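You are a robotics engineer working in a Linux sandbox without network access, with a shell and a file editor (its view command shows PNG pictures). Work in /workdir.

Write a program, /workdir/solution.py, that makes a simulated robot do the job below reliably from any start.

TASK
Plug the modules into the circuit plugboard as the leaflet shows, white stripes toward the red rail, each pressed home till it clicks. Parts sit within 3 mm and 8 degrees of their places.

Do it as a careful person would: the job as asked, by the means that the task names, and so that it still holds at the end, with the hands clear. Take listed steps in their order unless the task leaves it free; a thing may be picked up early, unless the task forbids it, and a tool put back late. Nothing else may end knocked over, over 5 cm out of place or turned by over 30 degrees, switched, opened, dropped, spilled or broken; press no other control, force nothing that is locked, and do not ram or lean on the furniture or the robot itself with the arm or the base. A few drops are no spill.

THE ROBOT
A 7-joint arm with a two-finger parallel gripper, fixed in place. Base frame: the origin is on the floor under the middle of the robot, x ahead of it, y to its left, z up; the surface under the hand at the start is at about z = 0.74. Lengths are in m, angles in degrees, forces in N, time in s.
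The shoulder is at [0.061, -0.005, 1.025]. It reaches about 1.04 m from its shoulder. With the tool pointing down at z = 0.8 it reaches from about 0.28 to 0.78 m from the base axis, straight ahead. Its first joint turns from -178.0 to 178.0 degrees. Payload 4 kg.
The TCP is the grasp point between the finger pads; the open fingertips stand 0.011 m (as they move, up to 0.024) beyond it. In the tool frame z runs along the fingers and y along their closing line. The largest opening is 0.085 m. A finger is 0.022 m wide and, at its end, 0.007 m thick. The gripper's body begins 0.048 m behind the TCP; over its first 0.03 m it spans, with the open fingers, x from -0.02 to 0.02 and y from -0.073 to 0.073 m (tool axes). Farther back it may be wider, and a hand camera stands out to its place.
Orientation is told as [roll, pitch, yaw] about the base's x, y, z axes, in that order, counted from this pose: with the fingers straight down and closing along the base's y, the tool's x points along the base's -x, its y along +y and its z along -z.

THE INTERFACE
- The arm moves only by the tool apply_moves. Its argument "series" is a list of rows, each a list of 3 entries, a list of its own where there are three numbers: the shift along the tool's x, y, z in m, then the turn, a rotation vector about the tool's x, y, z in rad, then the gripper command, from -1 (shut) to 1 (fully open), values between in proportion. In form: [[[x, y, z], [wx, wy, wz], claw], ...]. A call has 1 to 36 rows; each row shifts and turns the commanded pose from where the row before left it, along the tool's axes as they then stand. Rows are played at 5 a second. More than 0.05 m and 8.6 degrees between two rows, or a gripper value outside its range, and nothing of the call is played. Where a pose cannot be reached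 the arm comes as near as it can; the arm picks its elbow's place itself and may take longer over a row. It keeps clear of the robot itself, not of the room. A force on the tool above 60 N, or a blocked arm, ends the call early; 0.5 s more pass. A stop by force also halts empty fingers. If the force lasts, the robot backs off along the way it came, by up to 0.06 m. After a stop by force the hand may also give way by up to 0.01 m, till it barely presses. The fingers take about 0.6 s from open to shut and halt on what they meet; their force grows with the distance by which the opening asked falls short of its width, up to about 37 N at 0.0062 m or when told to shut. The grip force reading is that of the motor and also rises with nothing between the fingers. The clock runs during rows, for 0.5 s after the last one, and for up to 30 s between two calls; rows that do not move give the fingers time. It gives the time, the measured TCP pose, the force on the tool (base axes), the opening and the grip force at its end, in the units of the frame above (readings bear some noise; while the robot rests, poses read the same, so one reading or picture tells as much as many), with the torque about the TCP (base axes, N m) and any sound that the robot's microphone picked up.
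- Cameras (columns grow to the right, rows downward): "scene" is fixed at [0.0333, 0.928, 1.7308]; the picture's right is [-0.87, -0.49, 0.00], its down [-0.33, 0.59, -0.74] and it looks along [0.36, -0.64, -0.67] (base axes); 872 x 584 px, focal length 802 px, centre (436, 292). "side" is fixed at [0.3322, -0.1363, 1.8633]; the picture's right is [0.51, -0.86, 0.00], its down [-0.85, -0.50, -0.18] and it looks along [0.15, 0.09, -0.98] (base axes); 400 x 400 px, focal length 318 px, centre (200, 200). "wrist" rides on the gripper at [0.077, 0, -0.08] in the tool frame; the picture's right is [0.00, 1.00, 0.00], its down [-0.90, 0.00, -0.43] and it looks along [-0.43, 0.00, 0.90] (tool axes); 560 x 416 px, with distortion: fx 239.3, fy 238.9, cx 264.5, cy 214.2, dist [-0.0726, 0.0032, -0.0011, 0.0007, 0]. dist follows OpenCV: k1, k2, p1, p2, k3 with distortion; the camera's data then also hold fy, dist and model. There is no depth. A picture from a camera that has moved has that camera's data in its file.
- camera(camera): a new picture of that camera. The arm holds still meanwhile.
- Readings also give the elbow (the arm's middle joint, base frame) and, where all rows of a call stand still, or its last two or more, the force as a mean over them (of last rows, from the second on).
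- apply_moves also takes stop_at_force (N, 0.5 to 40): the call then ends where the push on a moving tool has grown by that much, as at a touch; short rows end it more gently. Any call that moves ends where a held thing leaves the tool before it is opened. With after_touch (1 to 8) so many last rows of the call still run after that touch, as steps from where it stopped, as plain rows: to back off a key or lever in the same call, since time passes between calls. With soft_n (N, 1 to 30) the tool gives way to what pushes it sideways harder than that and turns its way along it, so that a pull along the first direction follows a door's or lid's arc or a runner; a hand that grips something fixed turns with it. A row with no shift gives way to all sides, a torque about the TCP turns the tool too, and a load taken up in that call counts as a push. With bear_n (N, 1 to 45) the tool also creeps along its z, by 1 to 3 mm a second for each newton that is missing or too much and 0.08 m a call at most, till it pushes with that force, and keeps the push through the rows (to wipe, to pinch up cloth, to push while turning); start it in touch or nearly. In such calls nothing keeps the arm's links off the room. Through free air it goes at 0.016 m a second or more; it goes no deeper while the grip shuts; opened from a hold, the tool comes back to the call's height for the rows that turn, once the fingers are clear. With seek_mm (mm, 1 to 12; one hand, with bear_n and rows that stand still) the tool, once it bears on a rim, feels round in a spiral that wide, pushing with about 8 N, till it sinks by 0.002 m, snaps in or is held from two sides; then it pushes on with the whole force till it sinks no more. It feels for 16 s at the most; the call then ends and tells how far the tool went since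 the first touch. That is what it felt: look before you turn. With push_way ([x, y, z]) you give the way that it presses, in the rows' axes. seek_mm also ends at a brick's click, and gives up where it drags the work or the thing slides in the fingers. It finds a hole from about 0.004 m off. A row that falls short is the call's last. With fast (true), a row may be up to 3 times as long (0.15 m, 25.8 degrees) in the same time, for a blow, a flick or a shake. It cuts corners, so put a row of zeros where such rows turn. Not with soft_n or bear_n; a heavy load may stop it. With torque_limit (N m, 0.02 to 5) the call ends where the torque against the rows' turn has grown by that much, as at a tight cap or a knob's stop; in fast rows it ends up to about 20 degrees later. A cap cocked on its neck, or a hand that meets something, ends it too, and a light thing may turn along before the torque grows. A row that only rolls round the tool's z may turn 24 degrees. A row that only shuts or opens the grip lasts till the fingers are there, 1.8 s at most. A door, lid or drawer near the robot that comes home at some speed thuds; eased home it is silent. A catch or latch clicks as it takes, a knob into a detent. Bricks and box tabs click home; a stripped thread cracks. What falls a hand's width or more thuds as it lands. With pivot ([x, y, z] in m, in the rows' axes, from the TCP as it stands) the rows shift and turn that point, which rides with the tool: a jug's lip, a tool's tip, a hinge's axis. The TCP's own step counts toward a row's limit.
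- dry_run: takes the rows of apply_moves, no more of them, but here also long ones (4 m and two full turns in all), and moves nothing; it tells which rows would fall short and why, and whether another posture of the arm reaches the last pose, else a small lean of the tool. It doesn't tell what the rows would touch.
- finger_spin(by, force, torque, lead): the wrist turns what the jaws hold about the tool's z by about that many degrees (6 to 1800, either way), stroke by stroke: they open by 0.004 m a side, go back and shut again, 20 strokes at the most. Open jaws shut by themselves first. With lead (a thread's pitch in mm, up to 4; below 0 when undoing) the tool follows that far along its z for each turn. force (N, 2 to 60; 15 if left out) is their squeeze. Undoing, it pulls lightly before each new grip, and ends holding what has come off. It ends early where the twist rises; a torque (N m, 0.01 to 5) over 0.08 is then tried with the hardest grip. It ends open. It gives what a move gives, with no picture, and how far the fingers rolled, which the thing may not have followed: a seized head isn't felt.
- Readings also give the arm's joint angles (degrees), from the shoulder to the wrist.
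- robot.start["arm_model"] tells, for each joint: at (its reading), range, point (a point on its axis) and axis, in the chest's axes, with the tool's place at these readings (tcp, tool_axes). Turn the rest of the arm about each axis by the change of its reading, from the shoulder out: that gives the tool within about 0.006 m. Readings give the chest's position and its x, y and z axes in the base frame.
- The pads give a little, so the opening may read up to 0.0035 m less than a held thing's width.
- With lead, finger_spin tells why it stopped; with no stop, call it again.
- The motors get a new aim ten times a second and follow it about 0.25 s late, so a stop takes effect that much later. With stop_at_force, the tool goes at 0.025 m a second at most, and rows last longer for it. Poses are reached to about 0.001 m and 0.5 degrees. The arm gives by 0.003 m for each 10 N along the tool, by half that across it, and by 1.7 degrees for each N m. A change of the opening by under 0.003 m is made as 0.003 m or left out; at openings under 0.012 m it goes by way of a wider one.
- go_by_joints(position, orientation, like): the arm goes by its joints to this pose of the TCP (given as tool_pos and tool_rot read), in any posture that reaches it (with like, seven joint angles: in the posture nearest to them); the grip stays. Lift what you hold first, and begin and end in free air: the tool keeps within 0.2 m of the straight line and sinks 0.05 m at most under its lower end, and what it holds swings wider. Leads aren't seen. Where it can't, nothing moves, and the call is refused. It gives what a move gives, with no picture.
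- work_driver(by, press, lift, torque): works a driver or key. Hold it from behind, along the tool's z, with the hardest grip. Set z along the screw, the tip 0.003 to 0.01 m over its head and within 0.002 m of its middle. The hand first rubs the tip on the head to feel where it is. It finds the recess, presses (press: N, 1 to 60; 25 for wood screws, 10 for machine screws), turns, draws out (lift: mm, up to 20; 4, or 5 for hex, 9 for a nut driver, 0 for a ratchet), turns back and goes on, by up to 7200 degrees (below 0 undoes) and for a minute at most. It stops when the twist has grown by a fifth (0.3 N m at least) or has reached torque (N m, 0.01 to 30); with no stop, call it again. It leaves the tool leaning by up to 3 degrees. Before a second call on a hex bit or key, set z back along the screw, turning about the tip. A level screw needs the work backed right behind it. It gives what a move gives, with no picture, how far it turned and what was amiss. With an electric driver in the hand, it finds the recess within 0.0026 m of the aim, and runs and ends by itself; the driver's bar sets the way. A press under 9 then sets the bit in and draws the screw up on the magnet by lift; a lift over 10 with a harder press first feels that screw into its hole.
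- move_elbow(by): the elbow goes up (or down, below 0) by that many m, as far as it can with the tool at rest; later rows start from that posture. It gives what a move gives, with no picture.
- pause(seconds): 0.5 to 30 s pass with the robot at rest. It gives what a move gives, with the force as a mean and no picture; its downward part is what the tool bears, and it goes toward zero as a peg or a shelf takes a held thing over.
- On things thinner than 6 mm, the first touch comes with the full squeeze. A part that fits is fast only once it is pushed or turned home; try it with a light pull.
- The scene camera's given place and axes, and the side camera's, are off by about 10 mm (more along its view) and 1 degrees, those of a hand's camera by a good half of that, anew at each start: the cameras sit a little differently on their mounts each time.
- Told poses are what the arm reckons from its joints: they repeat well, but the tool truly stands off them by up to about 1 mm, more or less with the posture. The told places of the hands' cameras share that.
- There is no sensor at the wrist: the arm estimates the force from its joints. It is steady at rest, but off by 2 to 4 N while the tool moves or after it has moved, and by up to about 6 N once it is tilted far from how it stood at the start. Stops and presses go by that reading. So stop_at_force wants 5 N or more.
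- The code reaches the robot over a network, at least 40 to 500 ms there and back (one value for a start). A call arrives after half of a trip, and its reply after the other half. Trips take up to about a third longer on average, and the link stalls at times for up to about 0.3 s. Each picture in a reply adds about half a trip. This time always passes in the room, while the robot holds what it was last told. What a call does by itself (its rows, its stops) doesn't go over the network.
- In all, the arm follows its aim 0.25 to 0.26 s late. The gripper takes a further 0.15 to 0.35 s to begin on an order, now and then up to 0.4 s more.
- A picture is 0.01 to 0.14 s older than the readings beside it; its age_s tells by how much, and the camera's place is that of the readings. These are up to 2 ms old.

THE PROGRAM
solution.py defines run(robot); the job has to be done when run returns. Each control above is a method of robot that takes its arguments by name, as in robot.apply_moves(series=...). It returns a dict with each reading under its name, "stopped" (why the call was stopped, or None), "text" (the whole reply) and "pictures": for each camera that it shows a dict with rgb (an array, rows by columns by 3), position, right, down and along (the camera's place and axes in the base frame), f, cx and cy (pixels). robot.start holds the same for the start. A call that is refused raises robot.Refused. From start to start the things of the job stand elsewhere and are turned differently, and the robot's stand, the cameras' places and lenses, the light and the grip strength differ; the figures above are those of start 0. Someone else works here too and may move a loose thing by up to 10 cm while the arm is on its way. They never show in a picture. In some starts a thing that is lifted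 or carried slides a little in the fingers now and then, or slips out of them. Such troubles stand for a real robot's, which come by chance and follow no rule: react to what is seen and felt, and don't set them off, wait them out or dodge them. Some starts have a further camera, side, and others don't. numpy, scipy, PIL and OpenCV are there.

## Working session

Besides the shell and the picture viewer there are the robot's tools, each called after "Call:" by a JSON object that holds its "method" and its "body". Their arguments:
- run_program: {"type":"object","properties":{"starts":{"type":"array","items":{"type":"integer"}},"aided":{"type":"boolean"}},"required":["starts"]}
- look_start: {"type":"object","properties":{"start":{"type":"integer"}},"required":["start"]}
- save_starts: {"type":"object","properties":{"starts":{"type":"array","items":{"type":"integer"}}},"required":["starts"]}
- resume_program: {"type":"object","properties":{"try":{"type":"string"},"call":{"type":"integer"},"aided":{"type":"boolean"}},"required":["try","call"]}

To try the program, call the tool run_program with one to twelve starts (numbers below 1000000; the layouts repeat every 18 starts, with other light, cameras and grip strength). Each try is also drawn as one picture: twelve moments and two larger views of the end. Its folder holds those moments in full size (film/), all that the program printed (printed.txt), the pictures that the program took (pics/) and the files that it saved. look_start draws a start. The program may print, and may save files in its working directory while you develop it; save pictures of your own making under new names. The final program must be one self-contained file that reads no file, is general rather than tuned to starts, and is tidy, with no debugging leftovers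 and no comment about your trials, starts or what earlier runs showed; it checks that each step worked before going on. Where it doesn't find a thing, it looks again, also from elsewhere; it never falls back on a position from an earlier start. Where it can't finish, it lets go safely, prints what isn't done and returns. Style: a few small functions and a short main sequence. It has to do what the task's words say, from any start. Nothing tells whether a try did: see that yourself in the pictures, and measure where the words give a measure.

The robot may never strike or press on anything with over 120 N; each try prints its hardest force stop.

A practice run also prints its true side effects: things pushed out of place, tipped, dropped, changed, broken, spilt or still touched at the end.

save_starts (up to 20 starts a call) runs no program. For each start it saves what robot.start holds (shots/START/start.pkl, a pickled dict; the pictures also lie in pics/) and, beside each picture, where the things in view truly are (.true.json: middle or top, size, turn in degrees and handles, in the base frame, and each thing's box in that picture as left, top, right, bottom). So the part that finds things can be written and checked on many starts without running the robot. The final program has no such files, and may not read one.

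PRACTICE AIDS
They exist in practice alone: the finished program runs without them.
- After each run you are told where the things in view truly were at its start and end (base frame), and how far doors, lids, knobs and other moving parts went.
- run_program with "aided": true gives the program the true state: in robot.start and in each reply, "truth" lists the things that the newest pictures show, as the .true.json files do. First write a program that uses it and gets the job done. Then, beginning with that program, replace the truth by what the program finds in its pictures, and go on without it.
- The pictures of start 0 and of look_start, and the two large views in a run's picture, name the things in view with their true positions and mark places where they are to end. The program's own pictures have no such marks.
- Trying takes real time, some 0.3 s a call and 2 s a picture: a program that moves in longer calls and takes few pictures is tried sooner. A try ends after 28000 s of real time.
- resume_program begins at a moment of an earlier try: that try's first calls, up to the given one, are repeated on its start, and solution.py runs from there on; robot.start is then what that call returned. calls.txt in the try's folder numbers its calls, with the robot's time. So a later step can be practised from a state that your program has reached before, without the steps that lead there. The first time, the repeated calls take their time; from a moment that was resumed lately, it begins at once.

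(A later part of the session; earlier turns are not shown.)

Call:
{"method": "run_program", "body": {"starts": [36,41,42,46,47,48,49,51,52,26,32,40], "aided": true}}

```text
start 36: the program ran to its end; ended at 878 s after 582 calls; force stops 0; side effects: none; picture: runs/018_start36/film.png
truly, at the start (base frame, m): circuit plugboard middle [0.622, -0.017, 0.755], turned -88.0 degrees; fuse module middle [0.595, 0.225, 0.766], turned -90.0 degrees; link module middle [0.595, -0.35, 0.765], turned -90.0 degrees; link module middle [0.568, -0.205, 0.759], turned 172.0 degrees; blue resistor module middle [0.476, 0.393, 0.764], turned 174.0 degrees; red lamp module middle [0.778, 0.239, 0.755], turned 0.0 degrees; diode module middle [0.525, 0.355, 0.766], turned -90.0 degrees; beige resistor module middle [0.514, -0.212, 0.752], turned 85.0 degrees; yellow lamp module middle [0.525, 0.225, 0.769], turned -90.0 degrees; link module middle [0.605, -0.471, 0.756], turned -96.0 degrees; beige resistor module middle [0.668, 0.406, 0.764], turned 112.0 degrees; green lamp module middle [0.595, -0.415, 0.769], turned 90.0 degrees; diode module middle [0.525, -0.415, 0.766], turned -90.0 degrees; blue resistor module middle [0.525, -0.35, 0.766], turned -90.0 degrees; orange lamp module middle [0.631, 0.483, 0.751], turned 48.0 degrees; right module tray middle [0.615, -0.35, 0.75], turned -90.0 degrees
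truly, at the end (base frame, m): circuit plugboard middle [0.618, -0.021, 0.755], turned -88.0 degrees; fuse module middle [0.672, 0.098, 0.775], turned -88.0 degrees; link module middle [0.614, 0.095, 0.774], turned 92.0 degrees; link module middle [0.674, 0.04, 0.774], turned 92.0 degrees; blue resistor module middle [0.623, -0.137, 0.775], turned 92.0 degrees; red lamp module middle [0.558, 0.035, 0.779], turned -88.0 degrees; diode module middle [0.681, -0.134, 0.775], turned -88.0 degrees; beige resistor module middle [0.618, -0.021, 0.775], turned -88.0 degrees; yellow lamp module middle [0.56, -0.023, 0.778], turned -88.0 degrees; link module middle [0.679, -0.076, 0.774], turned -88.0 degrees; beige resistor module middle [0.62, -0.079, 0.775], turned 92.0 degrees; green lamp module middle [0.563, -0.081, 0.778], turned -88.0 degrees; diode module middle [0.676, -0.018, 0.775], turned -88.0 degrees; blue resistor module middle [0.616, 0.037, 0.775], turned 92.0 degrees; orange lamp module middle [0.565, -0.139, 0.778], turned -88.0 degrees; left module tray middle [0.615, 0.29, 0.75], turned -90.0 degrees
Step 1: the link isn't under the fingers.
Step 7: the arm was stopped on its way.

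start 41: the program ran to its end; ended at 931 s after 596 calls; force stops 0; side effects: none; picture: runs/018_start41/film.png
truly, at the start (base frame, m): circuit plugboard middle [0.615, 0.02, 0.755], turned -90.0 degrees; fuse module middle [0.595, 0.275, 0.766], turned -90.0 degrees; link module middle [0.595, -0.3, 0.765], turned -90.0 degrees; link module middle [0.665, -0.235, 0.765], turned -90.0 degrees; blue resistor module middle [0.525, 0.34, 0.766], turned -90.0 degrees; red lamp module middle [0.665, 0.275, 0.769], turned -90.0 degrees; diode module middle [0.525, 0.405, 0.766], turned -90.0 degrees; beige resistor module middle [0.493, -0.191, 0.757], turned -76.0 degrees; yellow lamp module middle [0.525, 0.275, 0.769], turned -90.0 degrees; link module middle [0.581, -0.162, 0.752], turned 98.0 degrees; beige resistor module middle [0.781, 0.3, 0.758], turned 177.0 degrees; green lamp module middle [0.664, -0.453, 0.751], turned 16.0 degrees; diode module middle [0.525, -0.365, 0.766], turned -90.0 degrees; blue resistor module middle [0.525, -0.3, 0.766], turned -90.0 degrees; orange lamp module middle [0.546, 0.196, 0.757], turned -28.0 degrees; right module tray middle [0.615, -0.3, 0.75], turned -90.0 degrees
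truly, at the end (base frame, m): circuit plugboard middle [0.614, 0.019, 0.755], turned -90.0 degrees; fuse module middle [0.672, 0.135, 0.775], turned -90.0 degrees; link module middle [0.672, 0.077, 0.774], turned -90.0 degrees; link module middle [0.614, 0.135, 0.774], turned -90.0 degrees; blue resistor module middle [0.614, 0.077, 0.775], turned 90.0 degrees; red lamp module middle [0.556, 0.077, 0.778], turned -90.0 degrees; diode module middle [0.672, 0.019, 0.775], turned -90.0 degrees; beige resistor module middle [0.614, 0.019, 0.775], turned -90.0 degrees; yellow lamp module middle [0.556, 0.019, 0.778], turned -90.0 degrees; link module middle [0.672, -0.039, 0.774], turned -90.0 degrees; beige resistor module middle [0.614, -0.039, 0.775], turned 90.0 degrees; green lamp module middle [0.557, -0.039, 0.779], turned -90.0 degrees; diode module middle [0.673, -0.097, 0.775], turned -90.0 degrees; blue resistor module middle [0.615, -0.097, 0.775], turned -90.0 degrees; orange lamp module middle [0.557, -0.097, 0.778], turned -90.0 degrees; right module tray middle [0.615, -0.3, 0.75], turned -90.0 degrees
Step 11: the arm was stopped on its way.
Step 11: the link isn't where it was.

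start 42: the program ran to its end; ended at 860 s after 547 calls; force stops 1, the hardest at 60 N; side effects: none; picture: runs/018_start42/film.png
truly, at the start (base frame, m): circuit plugboard middle [0.626, 0.011, 0.755], turned -91.0 degrees; fuse module middle [0.595, 0.275, 0.766], turned -90.0 degrees; link module middle [0.595, -0.3, 0.765], turned -90.0 degrees; link module middle [0.778, -0.225, 0.759], turned -180.0 degrees; blue resistor module middle [0.519, 0.458, 0.756], turned -157.0 degrees; red lamp module middle [0.582, 0.194, 0.752], turned -91.0 degrees; diode module middle [0.403, 0.447, 0.751], turned -156.0 degrees; beige resistor module middle [0.475, -0.133, 0.758], turned 111.0 degrees; yellow lamp module middle [0.525, 0.275, 0.769], turned -90.0 degrees; link module middle [0.595, -0.235, 0.765], turned -90.0 degrees; beige resistor module middle [0.599, 0.463, 0.762], turned -89.0 degrees; green lamp module middle [0.629, -0.411, 0.768], turned 170.0 degrees; diode module middle [0.525, -0.365, 0.766], turned -90.0 degrees; blue resistor module middle [0.525, -0.3, 0.766], turned -90.0 degrees; orange lamp module middle [0.595, 0.34, 0.769], turned -90.0 degrees; right module tray middle [0.615, -0.3, 0.75], turned -90.0 degrees
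truly, at the end (base frame, m): circuit plugboard middle [0.625, 0.011, 0.755], turned -92.0 degrees; fuse module middle [0.687, 0.126, 0.775], turned -92.0 degrees; link module middle [0.629, 0.127, 0.774], turned 88.0 degrees; link module middle [0.682, -0.048, 0.774], turned 88.0 degrees; blue resistor module middle [0.623, -0.105, 0.775], turned -92.0 degrees; red lamp module middle [0.569, 0.071, 0.778], turned -92.0 degrees; diode module middle [0.68, -0.106, 0.775], turned -92.0 degrees; beige resistor module middle [0.624, -0.047, 0.775], turned -92.0 degrees; yellow lamp module middle [0.568, 0.013, 0.778], turned -92.0 degrees; link module middle [0.685, 0.068, 0.774], turned -92.0 degrees; beige resistor module middle [0.626, 0.011, 0.775], turned -92.0 degrees; green lamp module middle [0.566, -0.045, 0.778], turned -92.0 degrees; diode module middle [0.684, 0.01, 0.775], turned -92.0 degrees; blue resistor module middle [0.627, 0.069, 0.775], turned 88.0 degrees; orange lamp module middle [0.565, -0.103, 0.778], turned -92.0 degrees; right module tray middle [0.615, -0.3, 0.75], turned -90.0 degrees

start 46: the program ran to its end; ended at 1118 s after 624 calls; force stops 1, the hardest at 60 N; side effects: none; picture: runs/018_start46/film.png
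truly, at the start (base frame, m): circuit plugboard middle [0.599, 0.077, 0.755], turned -89.0 degrees; fuse module middle [0.597, 0.508, 0.764], turned 73.0 degrees; link module middle [0.584, -0.136, 0.76], turned 90.0 degrees; link module middle [0.665, -0.185, 0.765], turned -90.0 degrees; blue resistor module middle [0.534, 0.393, 0.766], turned -90.0 degrees; red lamp module middle [0.543, 0.25, 0.756], turned -87.0 degrees; diode module middle [0.534, 0.458, 0.766], turned -90.0 degrees; beige resistor module middle [0.496, -0.108, 0.752], turned 71.0 degrees; yellow lamp module middle [0.534, 0.328, 0.769], turned -90.0 degrees; link module middle [0.566, -0.365, 0.76], turned 90.0 degrees; beige resistor module middle [0.666, 0.511, 0.76], turned -90.0 degrees; green lamp module middle [0.625, -0.368, 0.76], turned -90.0 degrees; diode module middle [0.525, -0.315, 0.766], turned -90.0 degrees; blue resistor module middle [0.525, -0.25, 0.766], turned -90.0 degrees; orange lamp module middle [0.604, 0.393, 0.769], turned -90.0 degrees; sandwich press switch middle [0.52, -0.659, 0.928], turned to -7.0 degrees (shut -7.0, open 7.0)
truly, at the end (base frame, m): circuit plugboard middle [0.599, 0.076, 0.755], turned -89.0 degrees; fuse module middle [0.656, 0.193, 0.775], turned -89.0 degrees; link module middle [0.656, 0.135, 0.774], turned 91.0 degrees; link module middle [0.598, 0.192, 0.774], turned -89.0 degrees; blue resistor module middle [0.598, 0.134, 0.775], turned 91.0 degrees; red lamp module middle [0.54, 0.134, 0.778], turned -89.0 degrees; diode module middle [0.657, 0.077, 0.775], turned -89.0 degrees; beige resistor module middle [0.6, 0.018, 0.775], turned -89.0 degrees; yellow lamp module middle [0.541, 0.076, 0.778], turned -89.0 degrees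; link module middle [0.658, 0.019, 0.774], turned -89.0 degrees; beige resistor module middle [0.599, 0.076, 0.775], turned 91.0 degrees; green lamp module middle [0.542, 0.018, 0.778], turned -89.0 degrees; diode module middle [0.658, -0.039, 0.775], turned -89.0 degrees; blue resistor module middle [0.6, -0.04, 0.775], turned -89.0 degrees; orange lamp module middle [0.542, -0.04, 0.778], turned -89.0 degrees; right module tray middle [0.615, -0.25, 0.75], turned -90.0 degrees
truly, parts that move: sandwich press switch turns from -7 (shut) to 7 (open) degrees: -7 at the start, -7 to -7 on the way, -7 at the end
Step 7: the arm was stopped on its way.

start 47: the program ran to its end; ended at 1134 s after 590 calls; force stops 0; side effects: none; picture: runs/018_start47/film.png
truly, at the start (base frame, m): circuit plugboard middle [0.609, 0.105, 0.755], turned -179.0 degrees; fuse module middle [0.595, 0.325, 0.766], turned -90.0 degrees; link module middle [0.595, -0.25, 0.765], turned -90.0 degrees; link module middle [0.665, -0.185, 0.765], turned -90.0 degrees; blue resistor module middle [0.491, 0.499, 0.764], turned 106.0 degrees; red lamp module middle [0.755, 0.36, 0.768], turned 67.0 degrees; diode module middle [0.525, 0.455, 0.766], turned -90.0 degrees; beige resistor module middle [0.494, -0.126, 0.762], turned -91.0 degrees; yellow lamp module middle [0.525, 0.325, 0.769], turned -90.0 degrees; link module middle [0.612, -0.367, 0.76], turned -90.0 degrees; beige resistor module middle [0.645, 0.527, 0.76], turned 90.0 degrees; green lamp module middle [0.581, -0.095, 0.751], turned -63.0 degrees; diode module middle [0.525, -0.315, 0.766], turned -90.0 degrees; blue resistor module middle [0.525, -0.25, 0.766], turned -90.0 degrees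; orange lamp module middle [0.595, 0.39, 0.769], turned -90.0 degrees; left module tray middle [0.615, 0.39, 0.75], turned -90.0 degrees
truly, at the end (base frame, m): circuit plugboard middle [0.607, 0.101, 0.755], turned -178.0 degrees; fuse module middle [0.725, 0.047, 0.775], turned 2.0 degrees; link module middle [0.667, 0.045, 0.774], turned -178.0 degrees; link module middle [0.723, 0.105, 0.774], turned -178.0 degrees; blue resistor module middle [0.665, 0.103, 0.775], turned 2.0 degrees; red lamp module middle [0.663, 0.161, 0.778], turned -178.0 degrees; diode module middle [0.609, 0.044, 0.775], turned -178.0 degrees; beige resistor module middle [0.607, 0.102, 0.775], turned -178.0 degrees; yellow lamp module middle [0.605, 0.16, 0.778], turned -178.0 degrees; link module middle [0.551, 0.042, 0.774], turned 2.0 degrees; beige resistor module middle [0.549, 0.1, 0.775], turned -178.0 degrees; green lamp module middle [0.547, 0.158, 0.778], turned -178.0 degrees; diode module middle [0.493, 0.04, 0.775], turned -178.0 degrees; blue resistor module middle [0.491, 0.098, 0.775], turned 2.0 degrees; orange lamp module middle [0.489, 0.155, 0.778], turned -178.0 degrees; right module tray middle [0.615, -0.25, 0.75], turned -90.0 degrees
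truly, parts that move: sandwich press switch turns from -7 (shut) to 7 (open) degrees: -7 at the start, -7 to -7 on the way, -7 at the end

start 48: the program ran to its end; ended at 1300 s after 746 calls; force stops 0; side effects: none; picture: runs/018_start48/film.png
truly, at the start (base frame, m): circuit plugboard middle [0.596, 0.186, 0.755], turned -176.0 degrees; fuse module middle [0.595, 0.425, 0.766], turned -90.0 degrees; link module middle [0.743, -0.04, 0.757], turned 84.0 degrees; link module middle [0.56, -0.032, 0.756], turned 93.0 degrees; blue resistor module middle [0.433, 0.597, 0.751], turned 158.0 degrees; red lamp module middle [0.665, 0.425, 0.769], turned -90.0 degrees; diode module middle [0.525, 0.555, 0.766], turned -90.0 degrees; beige resistor module middle [0.51, -0.268, 0.756], turned 120.0 degrees; yellow lamp module middle [0.504, 0.597, 0.767], turned -92.0 degrees; link module middle [0.595, -0.085, 0.765], turned -90.0 degrees; beige resistor module middle [0.61, 0.692, 0.758], turned 14.0 degrees; green lamp module middle [0.626, -0.33, 0.751], turned 90.0 degrees; diode module middle [0.525, -0.215, 0.766], turned -90.0 degrees; blue resistor module middle [0.525, -0.15, 0.766], turned -90.0 degrees; orange lamp module middle [0.582, 0.378, 0.767], turned 80.0 degrees; right module tray middle [0.615, -0.15, 0.75], turned -90.0 degrees
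truly, at the end (base frame, m): circuit plugboard middle [0.595, 0.187, 0.755], turned -176.0 degrees; fuse module middle [0.715, 0.138, 0.775], turned 4.0 degrees; link module middle [0.542, 0.125, 0.774], turned 4.0 degrees; link module middle [0.657, 0.133, 0.774], turned 4.0 degrees; blue resistor module middle [0.479, 0.178, 0.775], turned 4.0 degrees; red lamp module middle [0.649, 0.249, 0.778], turned -176.0 degrees; diode module middle [0.484, 0.12, 0.775], turned -176.0 degrees; beige resistor module middle [0.595, 0.186, 0.775], turned -176.0 degrees; yellow lamp module middle [0.591, 0.245, 0.778], turned -176.0 degrees; link module middle [0.711, 0.195, 0.774], turned -176.0 degrees; beige resistor module middle [0.537, 0.182, 0.775], turned -176.0 degrees; green lamp module middle [0.533, 0.24, 0.778], turned -176.0 degrees; diode module middle [0.599, 0.129, 0.775], turned -176.0 degrees; blue resistor module middle [0.653, 0.191, 0.775], turned 4.0 degrees; orange lamp module middle [0.475, 0.236, 0.778], turned -176.0 degrees; right module tray middle [0.614, -0.152, 0.75], turned -90.0 degrees
Step 5: the arm was stopped on its way.
Step 7: the arm was stopped on its way.
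Step 7: the arm was stopped on its way.

start 49: the program ran to its end; ended at 965 s after 583 calls; force stops 0; side effects: none; picture: runs/018_start49/film.png
truly, at the start (base frame, m): circuit plugboard middle [0.676, 0.052, 0.755], turned -91.0 degrees; fuse module middle [0.609, 0.274, 0.756], turned -154.0 degrees; link module middle [0.836, -0.181, 0.759], turned -6.0 degrees; link module middle [0.653, -0.135, 0.759], turned 90.0 degrees; blue resistor module middle [0.575, 0.39, 0.766], turned -90.0 degrees; red lamp module middle [0.715, 0.325, 0.769], turned -90.0 degrees; diode module middle [0.575, 0.455, 0.766], turned -90.0 degrees; beige resistor module middle [0.505, -0.055, 0.758], turned -162.0 degrees; yellow lamp module middle [0.575, 0.325, 0.769], turned -90.0 degrees; link module middle [0.645, -0.185, 0.765], turned -90.0 degrees; beige resistor module middle [0.711, 0.567, 0.751], turned 23.0 degrees; green lamp module middle [0.672, -0.396, 0.752], turned -100.0 degrees; diode module middle [0.575, -0.315, 0.766], turned -90.0 degrees; blue resistor module middle [0.575, -0.25, 0.766], turned -90.0 degrees; orange lamp module middle [0.645, 0.39, 0.769], turned -90.0 degrees
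truly, at the end (base frame, m): circuit plugboard middle [0.675, 0.052, 0.755], turned -91.0 degrees; fuse module middle [0.735, 0.168, 0.775], turned -91.0 degrees; link module middle [0.733, -0.006, 0.775], turned -91.0 degrees; link module middle [0.734, 0.11, 0.774], turned 89.0 degrees; blue resistor module middle [0.674, -0.064, 0.775], turned 89.0 degrees; red lamp module middle [0.618, 0.111, 0.778], turned -91.0 degrees; diode module middle [0.732, -0.064, 0.775], turned -91.0 degrees; beige resistor module middle [0.675, -0.006, 0.775], turned -91.0 degrees; yellow lamp module middle [0.618, 0.053, 0.778], turned -91.0 degrees; link module middle [0.677, 0.168, 0.774], turned -91.0 degrees; beige resistor module middle [0.675, 0.052, 0.775], turned -91.0 degrees; green lamp module middle [0.617, -0.005, 0.778], turned -91.0 degrees; diode module middle [0.734, 0.052, 0.775], turned -91.0 degrees; blue resistor module middle [0.676, 0.11, 0.775], turned -91.0 degrees; orange lamp module middle [0.616, -0.063, 0.778], turned -91.0 degrees; right module tray middle [0.665, -0.25, 0.75], turned -90.0 degrees
Step 9: the green lamp isn't under the fingers.

start 51: the program ran to its end; ended at 988 s after 642 calls; force stops 1, the hardest at 60 N; side effects: none; picture: runs/018_start51/film.png
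truly, at the start (base frame, m): circuit plugboard middle [0.66, 0.063, 0.755], turned -89.0 degrees; fuse module middle [0.595, 0.325, 0.766], turned -90.0 degrees; link module middle [0.595, -0.25, 0.765], turned -90.0 degrees; link module middle [0.665, -0.185, 0.765], turned -90.0 degrees; blue resistor module middle [0.525, 0.39, 0.766], turned -90.0 degrees; red lamp module middle [0.671, 0.5, 0.768], turned -164.0 degrees; diode module middle [0.385, 0.533, 0.758], turned 75.0 degrees; beige resistor module middle [0.45, -0.111, 0.751], turned 15.0 degrees; yellow lamp module middle [0.525, 0.325, 0.769], turned -90.0 degrees; link module middle [0.595, -0.185, 0.765], turned -90.0 degrees; beige resistor module middle [0.543, 0.567, 0.751], turned 147.0 degrees; green lamp module middle [0.571, -0.118, 0.762], turned -90.0 degrees; diode module middle [0.466, -0.344, 0.762], turned 179.0 degrees; blue resistor module middle [0.525, -0.25, 0.766], turned -90.0 degrees; orange lamp module middle [0.557, 0.253, 0.762], turned -104.0 degrees; right module tray middle [0.615, -0.25, 0.75], turned -90.0 degrees
truly, at the end (base frame, m): circuit plugboard middle [0.66, 0.064, 0.755], turned -89.0 degrees; fuse module middle [0.716, 0.181, 0.775], turned 91.0 degrees; link module middle [0.719, 0.007, 0.774], turned -89.0 degrees; link module middle [0.658, 0.18, 0.774], turned -89.0 degrees; blue resistor module middle [0.659, 0.122, 0.775], turned -89.0 degrees; red lamp module middle [0.601, 0.121, 0.778], turned -89.0 degrees; diode module middle [0.72, -0.051, 0.775], turned -89.0 degrees; beige resistor module middle [0.661, 0.006, 0.775], turned -89.0 degrees; yellow lamp module middle [0.602, 0.063, 0.778], turned -89.0 degrees; link module middle [0.717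, 0.123, 0.774], turned -89.0 degrees; beige resistor module middle [0.66, 0.064, 0.775], turned 91.0 degrees; green lamp module middle [0.603, 0.005, 0.778], turned -89.0 degrees; diode module middle [0.718, 0.065, 0.775], turned -89.0 degrees; blue resistor module middle [0.662, -0.052, 0.775], turned 91.0 degrees; orange lamp module middle [0.604, -0.053, 0.778], turned -89.0 degrees; right module tray middle [0.615, -0.25, 0.75], turned -90.0 degrees
Step 7: the arm was stopped on its way.
Step 7: the beige resistor isn't under the fingers.
Step 7: no grip leads to the slot.

start 52: the program ran to its end; ended at 898 s after 532 calls; force stops 0; side effects: none; picture: runs/018_start52/film.png
truly, at the start (base frame, m): circuit plugboard middle [0.615, -0.011, 0.755], turned -90.0 degrees; fuse module middle [0.781, 0.183, 0.758], turned 174.0 degrees; link module middle [0.634, -0.468, 0.761], turned -90.0 degrees; link module middle [0.665, -0.285, 0.765], turned -90.0 degrees; blue resistor module middle [0.525, 0.29, 0.766], turned -90.0 degrees; red lamp module middle [0.665, 0.225, 0.769], turned -90.0 degrees; diode module middle [0.379, 0.405, 0.758], turned 76.0 degrees; beige resistor module middle [0.525, -0.285, 0.766], turned 90.0 degrees; yellow lamp module middle [0.525, 0.225, 0.769], turned -90.0 degrees; link module middle [0.595, -0.285, 0.765], turned -90.0 degrees; beige resistor module middle [0.685, 0.45, 0.751], turned 159.0 degrees; green lamp module middle [0.566, -0.236, 0.767], turned 82.0 degrees; diode module middle [0.525, -0.415, 0.766], turned -90.0 degrees; blue resistor module middle [0.525, -0.35, 0.766], turned -90.0 degrees; orange lamp module middle [0.606, 0.405, 0.759], turned 90.0 degrees; left module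 tray middle [0.615, 0.29, 0.75], turned -90.0 degrees
truly, at the end (base frame, m): circuit plugboard middle [0.611, -0.013, 0.755], turned -90.0 degrees; fuse module middle [0.67, 0.103, 0.775], turned 90.0 degrees; link module middle [0.669, -0.071, 0.774], turned 90.0 degrees; link module middle [0.612, 0.103, 0.774], turned -90.0 degrees; blue resistor module middle [0.611, -0.129, 0.775], turned -90.0 degrees; red lamp module middle [0.554, 0.046, 0.778], turned -90.0 degrees; diode module middle [0.669, -0.129, 0.775], turned -90.0 degrees; beige resistor module middle [0.612, -0.013, 0.775], turned -90.0 degrees; yellow lamp module middle [0.553, -0.012, 0.778], turned -90.0 degrees; link module middle [0.67, 0.045, 0.774], turned -90.0 degrees; beige resistor module middle [0.611, -0.071, 0.775], turned -90.0 degrees; green lamp module middle [0.553, -0.07, 0.778], turned -90.0 degrees; diode module middle [0.67, -0.013, 0.775], turned -90.0 degrees; blue resistor module middle [0.612, 0.045, 0.775], turned 90.0 degrees; orange lamp module middle [0.553, -0.128, 0.778], turned -90.0 degrees; left module tray middle [0.615, 0.29, 0.75], turned -90.0 degrees
truly, parts that move: clock reset key slides from 0 (shut) to 3 (open) mm: -0 at the start, -0 to -0 on the way, -0 at the end; black player clock key slides from 0 (shut) to 3 (open) mm: -0 at the start, -0 to -0 on the way, -0 at the end

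start 26: the program ran to its end; ended at 957 s after 577 calls; force stops 0; side effects: none; picture: runs/018_start26/film.png
truly, at the start (base frame, m): circuit plugboard middle [0.647, 0.023, 0.755], turned -87.0 degrees; fuse module middle [0.604, 0.274, 0.766], turned -89.0 degrees; link module middle [0.614, -0.412, 0.757], turned 91.0 degrees; link module middle [0.598, -0.185, 0.76], turned -90.0 degrees; blue resistor module middle [0.533, 0.338, 0.766], turned -89.0 degrees; red lamp module middle [0.674, 0.275, 0.769], turned -89.0 degrees; diode module middle [0.532, 0.403, 0.766], turned -89.0 degrees; beige resistor module middle [0.481, -0.462, 0.759], turned 168.0 degrees; yellow lamp module middle [0.534, 0.273, 0.769], turned -89.0 degrees; link module middle [0.595, -0.235, 0.765], turned -90.0 degrees; beige resistor module middle [0.596, 0.475, 0.76], turned 91.0 degrees; green lamp module middle [0.782, -0.227, 0.756], turned 0.0 degrees; diode module middle [0.525, -0.365, 0.766], turned -90.0 degrees; blue resistor module middle [0.413, -0.371, 0.751], turned -177.0 degrees; orange lamp module middle [0.603, 0.339, 0.769], turned -89.0 degrees; right module tray middle [0.615, -0.3, 0.75], turned -90.0 degrees
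truly, at the end (base frame, m): circuit plugboard middle [0.648, 0.023, 0.755], turned -87.0 degrees; fuse module middle [0.7, 0.142, 0.775], turned -87.0 degrees; link module middle [0.709, -0.032, 0.774], turned -87.0 degrees; link module middle [0.703, 0.084, 0.774], turned -87.0 degrees; blue resistor module middle [0.646, 0.081, 0.775], turned -87.0 degrees; red lamp module middle [0.587, 0.078, 0.778], turned -87.0 degrees; diode module middle [0.706, 0.026, 0.775], turned -87.0 degrees; beige resistor module middle [0.648, 0.023, 0.775], turned -87.0 degrees; yellow lamp module middle [0.591, 0.02, 0.778], turned -87.0 degrees; link module middle [0.643, 0.139, 0.774], turned -87.0 degrees; beige resistor module middle [0.651, -0.035, 0.775], turned -87.0 degrees; green lamp module middle [0.594, -0.038, 0.778], turned -87.0 degrees; diode module middle [0.712, -0.09, 0.775], turned -87.0 degrees; blue resistor module middle [0.654, -0.093, 0.775], turned -87.0 degrees; orange lamp module middle [0.597, -0.096, 0.778], turned -87.0 degrees; right module tray middle [0.615, -0.3, 0.75], turned -90.0 degrees
Step 7: the beige resistor isn't under the fingers.

start 32: the program ran to its end; ended at 813 s after 530 calls; force stops 0; side effects: none; picture: runs/018_start32/film.png
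truly, at the start (base frame, m): circuit plugboard middle [0.606, -0.006, 0.755], turned -10.0 degrees; fuse module middle [0.595, 0.275, 0.766], turned -90.0 degrees; link module middle [0.577, -0.19, 0.764], turned 18.0 degrees; link module middle [0.665, -0.235, 0.765], turned -90.0 degrees; blue resistor module middle [0.525, 0.34, 0.766], turned -90.0 degrees; red lamp module middle [0.571, 0.226, 0.768], turned 170.0 degrees; diode module middle [0.408, 0.44, 0.751], turned 81.0 degrees; beige resistor module middle [0.396, -0.368, 0.751], turned -114.0 degrees; yellow lamp module middle [0.525, 0.275, 0.769], turned -90.0 degrees; link module middle [0.595, -0.235, 0.765], turned -90.0 degrees; beige resistor module middle [0.684, 0.525, 0.758], turned -43.0 degrees; green lamp module middle [0.675, -0.45, 0.752], turned -123.0 degrees; diode module middle [0.525, -0.365, 0.766], turned -90.0 degrees; blue resistor module middle [0.525, -0.3, 0.766], turned -90.0 degrees; orange lamp module middle [0.595, 0.34, 0.769], turned -90.0 degrees; left module tray middle [0.615, 0.34, 0.75], turned -90.0 degrees
truly, at the end (base frame, m): circuit plugboard middle [0.604, -0.007, 0.755], turned -10.0 degrees; fuse module middle [0.5, 0.07, 0.775], turned 170.0 degrees; link module middle [0.557, 0.06, 0.774], turned -10.0 degrees; link module middle [0.49, 0.012, 0.774], turned 170.0 degrees; blue resistor module middle [0.547, 0.003, 0.775], turned -10.0 degrees; red lamp module middle [0.537, -0.055, 0.778], turned -10.0 degrees; diode module middle [0.728, 0.03, 0.775], turned -10.0 degrees; beige resistor module middle [0.604, -0.007, 0.775], turned -10.0 degrees; yellow lamp module middle [0.595, -0.064, 0.778], turned -10.0 degrees; link module middle [0.671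, 0.04, 0.774], turned -10.0 degrees; beige resistor module middle [0.662, -0.017, 0.775], turned -10.0 degrees; green lamp module middle [0.652, -0.074, 0.778], turned -10.0 degrees; diode module middle [0.614, 0.05, 0.775], turned -10.0 degrees; blue resistor module middle [0.719, -0.027, 0.775], turned 170.0 degrees; orange lamp module middle [0.709, -0.084, 0.778], turned -10.0 degrees; right module tray middle [0.615, -0.3, 0.75], turned -90.0 degrees

start 40: the program ran to its end; ended at 843 s after 581 calls; force stops 0; side effects: none; picture: runs/018_start40/film.png
truly, at the start (base frame, m): circuit plugboard middle [0.684, 0.025, 0.755], turned -88.0 degrees; fuse module middle [0.645, 0.275, 0.766], turned -90.0 degrees; link module middle [0.645, -0.3, 0.765], turned -90.0 degrees; link module middle [0.641, -0.158, 0.758], turned -90.0 degrees; blue resistor module middle [0.575, 0.34, 0.766], turned -90.0 degrees; red lamp module middle [0.715, 0.275, 0.769], turned -90.0 degrees; diode module middle [0.597, 0.457, 0.756], turned 100.0 degrees; beige resistor module middle [0.504, -0.164, 0.752], turned 97.0 degrees; yellow lamp module middle [0.575, 0.275, 0.769], turned -90.0 degrees; link module middle [0.645, -0.235, 0.765], turned -90.0 degrees; beige resistor module middle [0.681, 0.456, 0.764], turned -79.0 degrees; green lamp module middle [0.689, -0.416, 0.76], turned -90.0 degrees; diode module middle [0.575, -0.365, 0.766], turned -90.0 degrees; blue resistor module middle [0.575, -0.3, 0.766], turned -90.0 degrees; orange lamp module middle [0.804, 0.301, 0.768], turned 114.0 degrees
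truly, at the end (base frame, m): circuit plugboard middle [0.683, 0.025, 0.755], turned -87.0 degrees; fuse module middle [0.736, 0.143, 0.775], turned -87.0 degrees; link module middle [0.678, 0.141, 0.774], turned -87.0 degrees; link module middle [0.744, -0.031, 0.774], turned -87.0 degrees; blue resistor module middle [0.681, 0.083, 0.775], turned -87.0 degrees; red lamp module middle [0.623, 0.08, 0.778], turned -87.0 degrees; diode module middle [0.746, -0.089, 0.775], turned -87.0 degrees; beige resistor module middle [0.686, -0.033, 0.775], turned -87.0 degrees; yellow lamp module middle [0.625, 0.022, 0.778], turned -87.0 degrees; link module middle [0.739, 0.085, 0.774], turned -87.0 degrees; beige resistor module middle [0.683, 0.025, 0.775], turned 93.0 degrees; green lamp module middle [0.628, -0.036, 0.778], turned -87.0 degrees; diode module middle [0.741, 0.027, 0.775], turned -87.0 degrees; blue resistor module middle [0.688, -0.091, 0.775], turned -87.0 degrees; orange lamp module middle [0.63, -0.094, 0.778], turned -87.0 degrees; right module tray middle [0.665, -0.3, 0.75], turned -90.0 degrees
Step 1: the arm was stopped on its way.
```

```bash
cd /workdir; for s in 36 41 42 46 47 48 49 51 52 26 32 40; do python3 summ.py runs/018_start$s | grep -v -E "^[0-9]+\.[a-z]+ c[0-9]+ t[0-9]+: m[0-9]{2,3} T(22|38) >slot h snap m[0-9]{2,3}$" | cut -c1-220; done
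```

```text
## runs/018_start36
  survey calls 0-45 pics 1-15 cpu 36.7 board [ 0.6222 -0.0169  0.7701] -88.3 boxes 21 holes 7 modules 14/14
1.link c45 t41: m85 T22
    SETBACK in take call 54 pic 18: the link isn't under the fingers [14]
  survey calls 55-85 pics 19-28 cpu 97.0 board [ 0.6221 -0.0169  0.7701] -88.3 boxes 21 holes 7 modules 14/14
1.link c85 t99: m84 T22 >slot h(-3,1,2°) snap m77
3.red c137 t207: m97 T38L35 >table122 m86 T38L41 >slotL50 h snap m108
5.link c207 t317: m24 T22L40(ev20) >slotL20 h snap m70
6.yellow c233 t350: m92 T22(ev31) >slot h NOSNAP h h snap m90
7.beige c267 t411: m86 T22 >slot
    SETBACK in put call 281 pic 72: the arm was stopped on its way []
  survey calls 284-314 pics 73-82 cpu 25.7 board [ 0.6181 -0.0207  0.7701] -87.7 boxes 21 holes 11 modules 8/8
7.beige c314 t456: m53 T38(ev29) >table90 m89 T38L40(ev21) >slotL50 h snap m95
8.diode c358 t542: m104 T22 >slot h(-2,6,0°) snap m103
10.beige c410 t617: m78 T38 >table122 m79(n3) T38L30 >slotL60 h snap m95
11.link c457 t687: m75 T38L40 >slotL50 h snap m71
12.orange c483 t726: m92 T38 >table90 m75 T38L29 >slotL60 h(-3,3,0°) snap m90
13.blue c527 t797: m98 T38 >slot h(-3,3,1°) snap m97
14.diode c553 t838: m111 T22 >slot h(-2,4,1°) snap m103
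  end 582 calls 140 pics 877.8 s, cpu 206
## runs/018_start41
  survey calls 0-45 pics 1-15 cpu 73.1 board [0.6149 0.0193 0.7702] -90.0 boxes 21 holes 5 modules 14/14
1.link c45 t48: m88 T22 >slot h(-3,1,2°) snap m79
5.link c149 t232: m88 T22 >slot h(-3,4,1°) snap m69
7.beige c201 t304: m88 T38L23 >slotL40 h NOSNAP h m71(E1.6)(z6.7) PRESS+snap m67
8.diode c240 t367: m107 T22 >slot h(-2,7,1°) snap m97
9.green c266 t406: m91 T38 >table90 m89 T38L50(ev21) >slotL40 h snap m102
10.beige c310 t480: m80(n3) T38 >table122L48 m82 T38L30 >slotL60 h snap m65
11.link c357 t560: m62(n2) T38(ev22) >table90
    SETBACK in put call 374 pic 89: the arm was stopped on its way []
  survey calls 377-407 pics 90-99 cpu 33.0 board [0.6138 0.0184 0.7702] -89.7 boxes 21 holes 12 modules 4/4
11.link c407 t612:
    SETBACK in measure call 416 pic 102: the link isn't where it was [19, 25]
  survey calls 417-447 pics 103-112 cpu 25.9 board [0.6136 0.0184 0.7702] -89.6 boxes 21 holes 12 modules 4/4
11.link c447 t676: m75(n4) T38L18 >table122L28 m87 T38L39 >slotL50 h(0,6,10°) snap m84
12.orange c497 t783: m84 T38 >table90 m79 T38L30 >slotL60 h snap m83
13.blue c541 t854: m88 T22 >slot h(-3,1,1°) snap m86
  end 596 calls 144 pics 931.1 s, cpu 185
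## runs/018_start42
  survey calls 0-45 pics 1-15 cpu 105.4 board [0.6268 0.0105 0.77  ] -91.3 boxes 21 holes 7 modules 14/14
3.red c97 t151: m93 T38 >table90 m90 T38L30 >slotL60 h snap m107
5.link c167 t263: m94 T22 >slot h(-2,3,2°) snap m66
7.beige c219 t331: m85 T38 >table90 m88 T38L40 >slotL50 h snap m94
9.green c289 t441: m104 T22 >slot h(-2,2,4°) snap m89
10.beige c315 t476: m80(n4) T38f3.2L30 >table122L48 m85 T38L30 >slotL60 h snap m96
11.link c365 t556: m31(n3)(E1.6) T38L25(ev19) >table122L38 m76 T38L30(ev27) >slotL60 h(-3,1,3°) NOSNAP h(1,-0,4°) m81(z5.2) PRESS+snap m53
13.blue c453 t712: m76(n3) T38(ev31) >table90 m90 T38L30 >slotL60 h snap m99
14.diode c500 t782: m82 T38 >table90 m94 T38L40 >slotL50 h(0,1,7°) snap m101
  end 547 calls 124 pics 859.6 s, cpu 156
## runs/018_start46
  survey calls 0-45 pics 1-15 cpu 36.2 board [0.5994 0.0766 0.7703] -89.2 boxes 21 holes 7 modules 14/14
3.red c97 t174: m78 T38 >table122 m91 T38L40 >slotL50 h snap m112
5.link c167 t301: m84 T38f4.7L16 >table90L20 m97 T38L30 >slotL60 h NOSNAP h m65(z5.1) PRESS+snap m70
6.yellow c224 t406: m90 T22 >slot h(-0,3,0°) snap m98
7.beige c250 t450: m70 T38L28 >table90 m92 T38L40 >slotL50
    SETBACK in put call 282 pic 66: the arm was stopped on its way []
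  survey calls 285-315 pics 67-76 cpu 75.7 board [0.5993 0.076  0.7703] -89.1 boxes 21 holes 10 modules 8/8
7.beige c315 t541: m93 T38 >table90 m94 T38L39 >slotL50 h snap m96
9.green c385 t692: m95 T38f7.6 >table90 m103 T38L50 >slotL40 h NOSNAP h m84(z3.9) PRESS+snap m95
10.beige c442 t808: m90 T38 >table90 m89 T38L30 >slotL60 h snap m98
11.link c486 t889: m95 T38f4.3 >table90 m99 T38L30 >slotL60 h(-2,4,2°) NOSNAP h(1,-2,6°) m95(z4.8) PRESS+snap m77
  end 624 calls 142 pics 1117.8 s, cpu 169
## runs/018_start47
  survey calls 0-45 pics 1-15 cpu 48.6 board [0.6093 0.1042 0.77  ] -178.8 boxes 21 holes 6 modules 14/14
3.red c99 t184: m104 T22L20 >slotL20 h(-1,2,7°) snap m99
5.link c152 t286: m74 T22 >slot h(-1,1,5°) snap m88
6.yellow c178 t329: m101 T22 >slot h NOSNAP h m87(z5.2) PRESS+snap m76
7.beige c218 t413: m84 T38 >table90 m84 T38L30 >trayL60 h h m65 T22(ev36) >slot h snap m96
8.diode c282 t528: m113 T22 >slot h NOSNAP h m99(z1.4) PRESS m84
9.green c322 t617: m69 T38L30 >trayL60 h h m101 T22 >slot h snap m112
10.beige c368 t701: m93 T38L20 >table122 m85(n3) T38L29 >trayL60 h h m69 T22 >slot h NOSNAP h h snap m97
11.link c443 t856: m88 T38f4.3 >table90 m94 T38L28 >trayL60 h h m94 T22 >slot h snap m84
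  end 590 calls 137 pics 1133.5 s, cpu 104
## runs/018_start48
  survey calls 0-45 pics 1-15 cpu 50.1 board [0.5953 0.1853 0.7696] -175.8 boxes 21 holes 8 modules 14/14
5.link c149 t237: m73 T38 >trayL50 h(-1,2,7°) NOSNAP h m93 T22 >slot
    SETBACK in put call 185 pic 47: the arm was stopped on its way []
  survey calls 188-218 pics 48-57 cpu 74.3 board [0.5956 0.1853 0.7696] -175.8 boxes 21 holes 12 modules 10/10
5.link c218 t339: m85 T38(ev37) >table90 m69(E1.6) T38L30 >trayL60 h NOSNAP h m88 T22 >slot h snap m73
6.yellow c283 t476: m97(E1.8) T38 >slot h snap m104
7.beige c309 t522: m88 T38(ev33) >table90
    SETBACK in put call 323 pic 80: the arm was stopped on its way []
  survey calls 326-356 pics 81-90 cpu 90.7 board [0.5953 0.1856 0.7696] -175.8 boxes 21 holes 12 modules 8/8
7.beige c356 t584: m79 T22f2.6L48 >table90L50
    SETBACK in put call 370 pic 93: the arm was stopped on its way []
  survey calls 373-403 pics 94-103 cpu 93.4 board [0.5954 0.1856 0.7696] -175.8 boxes 21 holes 12 modules 8/8
7.beige c403 t673: m85 T22L45(ev33) >table90L50 m54 T22L50 >slotL40 h snap m86(n3)
9.green c477 t827: m103 T38 >table90 m91 T38L30 >trayL60 h NOSNAP h m100 T22 >slot h snap m107
10.beige c543 t947: m73 T22 >table90 m66 T22L50 >slotL40 h snap m86(n3)
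11.link c590 t1031: m68(n4)(E2.0) T38 >table122L38 m67 T38L60 >slotL30 h snap m83(n3)
13.blue c670 t1168: m91 T38L51 >slotL40 h m86(E1.7) T38L60 >slotL30 h snap m95
  end 746 calls 177 pics 1299.5 s, cpu 391
## runs/018_start49
  survey calls 0-45 pics 1-15 cpu 104.8 board [0.676  0.0526 0.7701] -90.7 boxes 21 holes 6 modules 14/14
1.link c45 t48: m92 T22 >slot h(-3,2,1°) snap m83
2.fuse c71 t115: m65 T38 >table90 m86 T38L40 >slotL50 h NOSNAP h h NOSNAP h m73(z6.1) PRESS+snap m39
5.link c188 t316: m76 T38L30 >slotL40 h(-2,7,10°) NOSNAP h m89(z5.6) PRESS+snap m57
7.beige c253 t428: m86 T38L30 >table122 m83(n3) T38L29 >slotL60 h snap m96
9.green c326 t540: m89 T38L16 >table122 m92 T38L40
    SETBACK in take call 353 pic 84: the green lamp isn't under the fingers [17]
  survey calls 354-384 pics 85-94 cpu 26.4 board [0.6754 0.0523 0.7701] -90.6 boxes 21 holes 11 modules 6/6
9.green c384 t618: m96 T38L30 >slotL60 h snap m81
10.beige c410 t692: m96 T38 >table122L28 m90 T38L30 >slotL60 h snap m94
11.link c455 t765: m44(n3) T40f6.9 >table122L43 m76 T38L40 >slotL50 h snap m76
  end 583 calls 137 pics 964.8 s, cpu 181
## runs/018_start51
  survey calls 0-45 pics 1-15 cpu 38.7 board [0.6596 0.0631 0.7703] -89.0 boxes 21 holes 7 modules 14/14
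3.red c97 t141: m108 T38L20 >slotL20 h NOSNAP h m112(z6.1) PRESS+snap m95
7.beige c215 t315: m66 T40f4.9 >table90
    SETBACK in put call 229 pic 57: the arm was stopped on its way []
  survey calls 232-262 pics 58-67 cpu 18.8 board [0.6597 0.0634 0.7703] -89.0 boxes 21 holes 11 modules 8/8
7.beige c262 t366: m95 T38L26
    SETBACK in take call 271 pic 70: the beige resistor isn't under the fingers [-22]
  survey calls 272-302 pics 71-80 cpu 18.1 board [0.6596 0.0633 0.7703] -89.0 boxes 21 holes 12 modules 8/8
7.beige c302 t429: m101
    SETBACK in plug_in call 308 pic 82: no grip leads to the slot []
  survey calls 309-339 pics 83-92 cpu 89.9 board [0.6596 0.0633 0.7703] -89.0 boxes 21 holes 12 modules 8/8
7.beige c339 t483: m103 T46f19.7L47 >table122L26 m93 T38L29 >slotL60 h snap m96
8.diode c384 t593: m105 T38 >table90 m106 T38L50 >slotL40 h(-2,3,1°) snap m111
9.green c428 t666: m97 T38f5.6L33 >table122 m91 T38L50 >slotL40 h snap m111
10.beige c475 t744: m86 T38L30 >slotL60 h NOSNAP h m86(z5.6) PRESS+snap m74
11.link c514 t804: m100 T22 >slot h(-1,3,0°) snap m84
14.diode c592 t910: m96(n3) T38 >table122L28 m96 T38L40 >slotL50 h snap m113
  end 642 calls 156 pics 987.6 s, cpu 224
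## runs/018_start52
  survey calls 0-45 pics 1-15 cpu 37.3 board [ 0.614  -0.0114  0.7702] -90.3 boxes 21 holes 6 modules 14/14
2.fuse c71 t114: m87(n4) T38L20 >table122L28 m94 T38L40 >slotL50 h snap m60
4.blue c148 t241: m112 T22 >slot h NOSNAP h h snap m109
10.beige c312 t518: m96 T38L20 >table122 m94 T38L30 >slotL60 h snap m99
11.link c356 t599: m90 T38f4.7L19 >table90L20 m100 T38L31 >slotL60 h NOSNAP h m79(z4.3) PRESS+snap m93
12.orange c413 t697: m100 T38 >trayL60 h h m112 T38 >slot h snap m110
13.blue c459 t771: m98 T22 >slot h(-3,2,1°) snap m104
14.diode c485 t812: m67 T38 >table122L28 m93 T38L39 >slotL50 h snap m116
  end 532 calls 123 pics 897.7 s, cpu 85
## runs/018_start26
  survey calls 0-45 pics 1-15 cpu 37.3 board [0.6481 0.0225 0.7701] -87.3 boxes 21 holes 6 modules 14/14
1.link c45 t51: m94 T22 >slot h(-3,2,2°) snap m73
5.link c149 t234: m68 T42f10.9(ev31) >table90 m84 T38L42 >slotL50 h(-0,1,6°) snap m85
7.beige c219 t361: m62 T22 >table90 m55(E1.7) T22L40
    SETBACK in take call 246 pic 60: the beige resistor isn't under the fingers [13]
  survey calls 247-277 pics 61-70 cpu 97.3 board [0.6482 0.0224 0.7701] -87.3 boxes 21 holes 11 modules 8/8
7.beige c277 t436: m60 T22L40 >trayL50 h h m76(n4) T22 >slot h snap m77(n3)
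9.green c358 t596: m107 T38L21 >table122L28 m93 T38L30 >slotL60 h snap m93
10.beige c402 t667: m78(n3) T38L28 >table122 m79 T38L31 >slotL60 h snap m95
11.link c449 t745: m89 T38 >trayL60 h h m82 T22 >slot h(-2,3,2°) snap m65
13.blue c521 t864: m96 T38L40 >slotL50 h(-1,4,7°) snap m98
  end 577 calls 138 pics 957.3 s, cpu 190
## runs/018_start32
  survey calls 0-45 pics 1-15 cpu 45.0 board [ 0.6061 -0.0054  0.7707] -9.7 boxes 21 holes 6 modules 14/14
3.red c97 t145: m83 T22 >slot h(-3,1,5°) snap m115
5.link c149 t220: m93(E1.6) T22(ev27) >slot h snap m86
7.beige c201 t288: m81 T38 >table90 m88 T38L30 >trayL60 h h m73(n3) T22 >slot h snap m88
9.green c295 t430: m99 T42f7.1L16 >table90L21 m85 T38L30 >trayL60 h h m95 T22 >slot h snap m107
10.beige c359 t533: m87 T22L44 >table90L50 m71 T22L40(ev37) >slotL50 h snap m91
14.diode c481 t734: m88 T38L30 >trayL60 h h m111 T22 >slot h snap m98
  end 530 calls 124 pics 812.5 s, cpu 98
## runs/018_start40
  survey calls 0-45 pics 1-15 cpu 60.1 board [0.6839 0.0252 0.7703] -87.7 boxes 21 holes 6 modules 14/14
1.link c45 t41: m90 T22 >slot
    SETBACK in put call 59 pic 18: the arm was stopped on its way []
  survey calls 62-92 pics 19-28 cpu 26.1 board [0.6839 0.0252 0.7703] -87.7 boxes 21 holes 7 modules 14/14
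1.link c92 t112: m78(n4) T38L16 >table122L28 m88 T38L30 >slotL60 h snap m74
7.beige c272 t392: m79(n3) T22 >slot h snap m76
9.green c328 t474: m102 T38f4.2 >table90 m100 T38L50 >slotL40 h(-2,3,2°) snap m102
10.beige c372 t545: m84 T38L32 >slotL60 h snap m100
11.link c398 t582: m62 T38L29 >table122 m76 T38L40 >slotL50 h(-0,4,6°) snap m79
12.orange c442 t647: m97 T22L20 >trayL20 h(-2,4,1°) h m94 T22 >slot h snap m94
14.diode c514 t746: m95 T38 >table90 m105 T38L30 >trayL60 h(3,3,6°) h m95 T22 >slot h snap m96
  end 581 calls 137 pics 843.1 s, cpu 141
```

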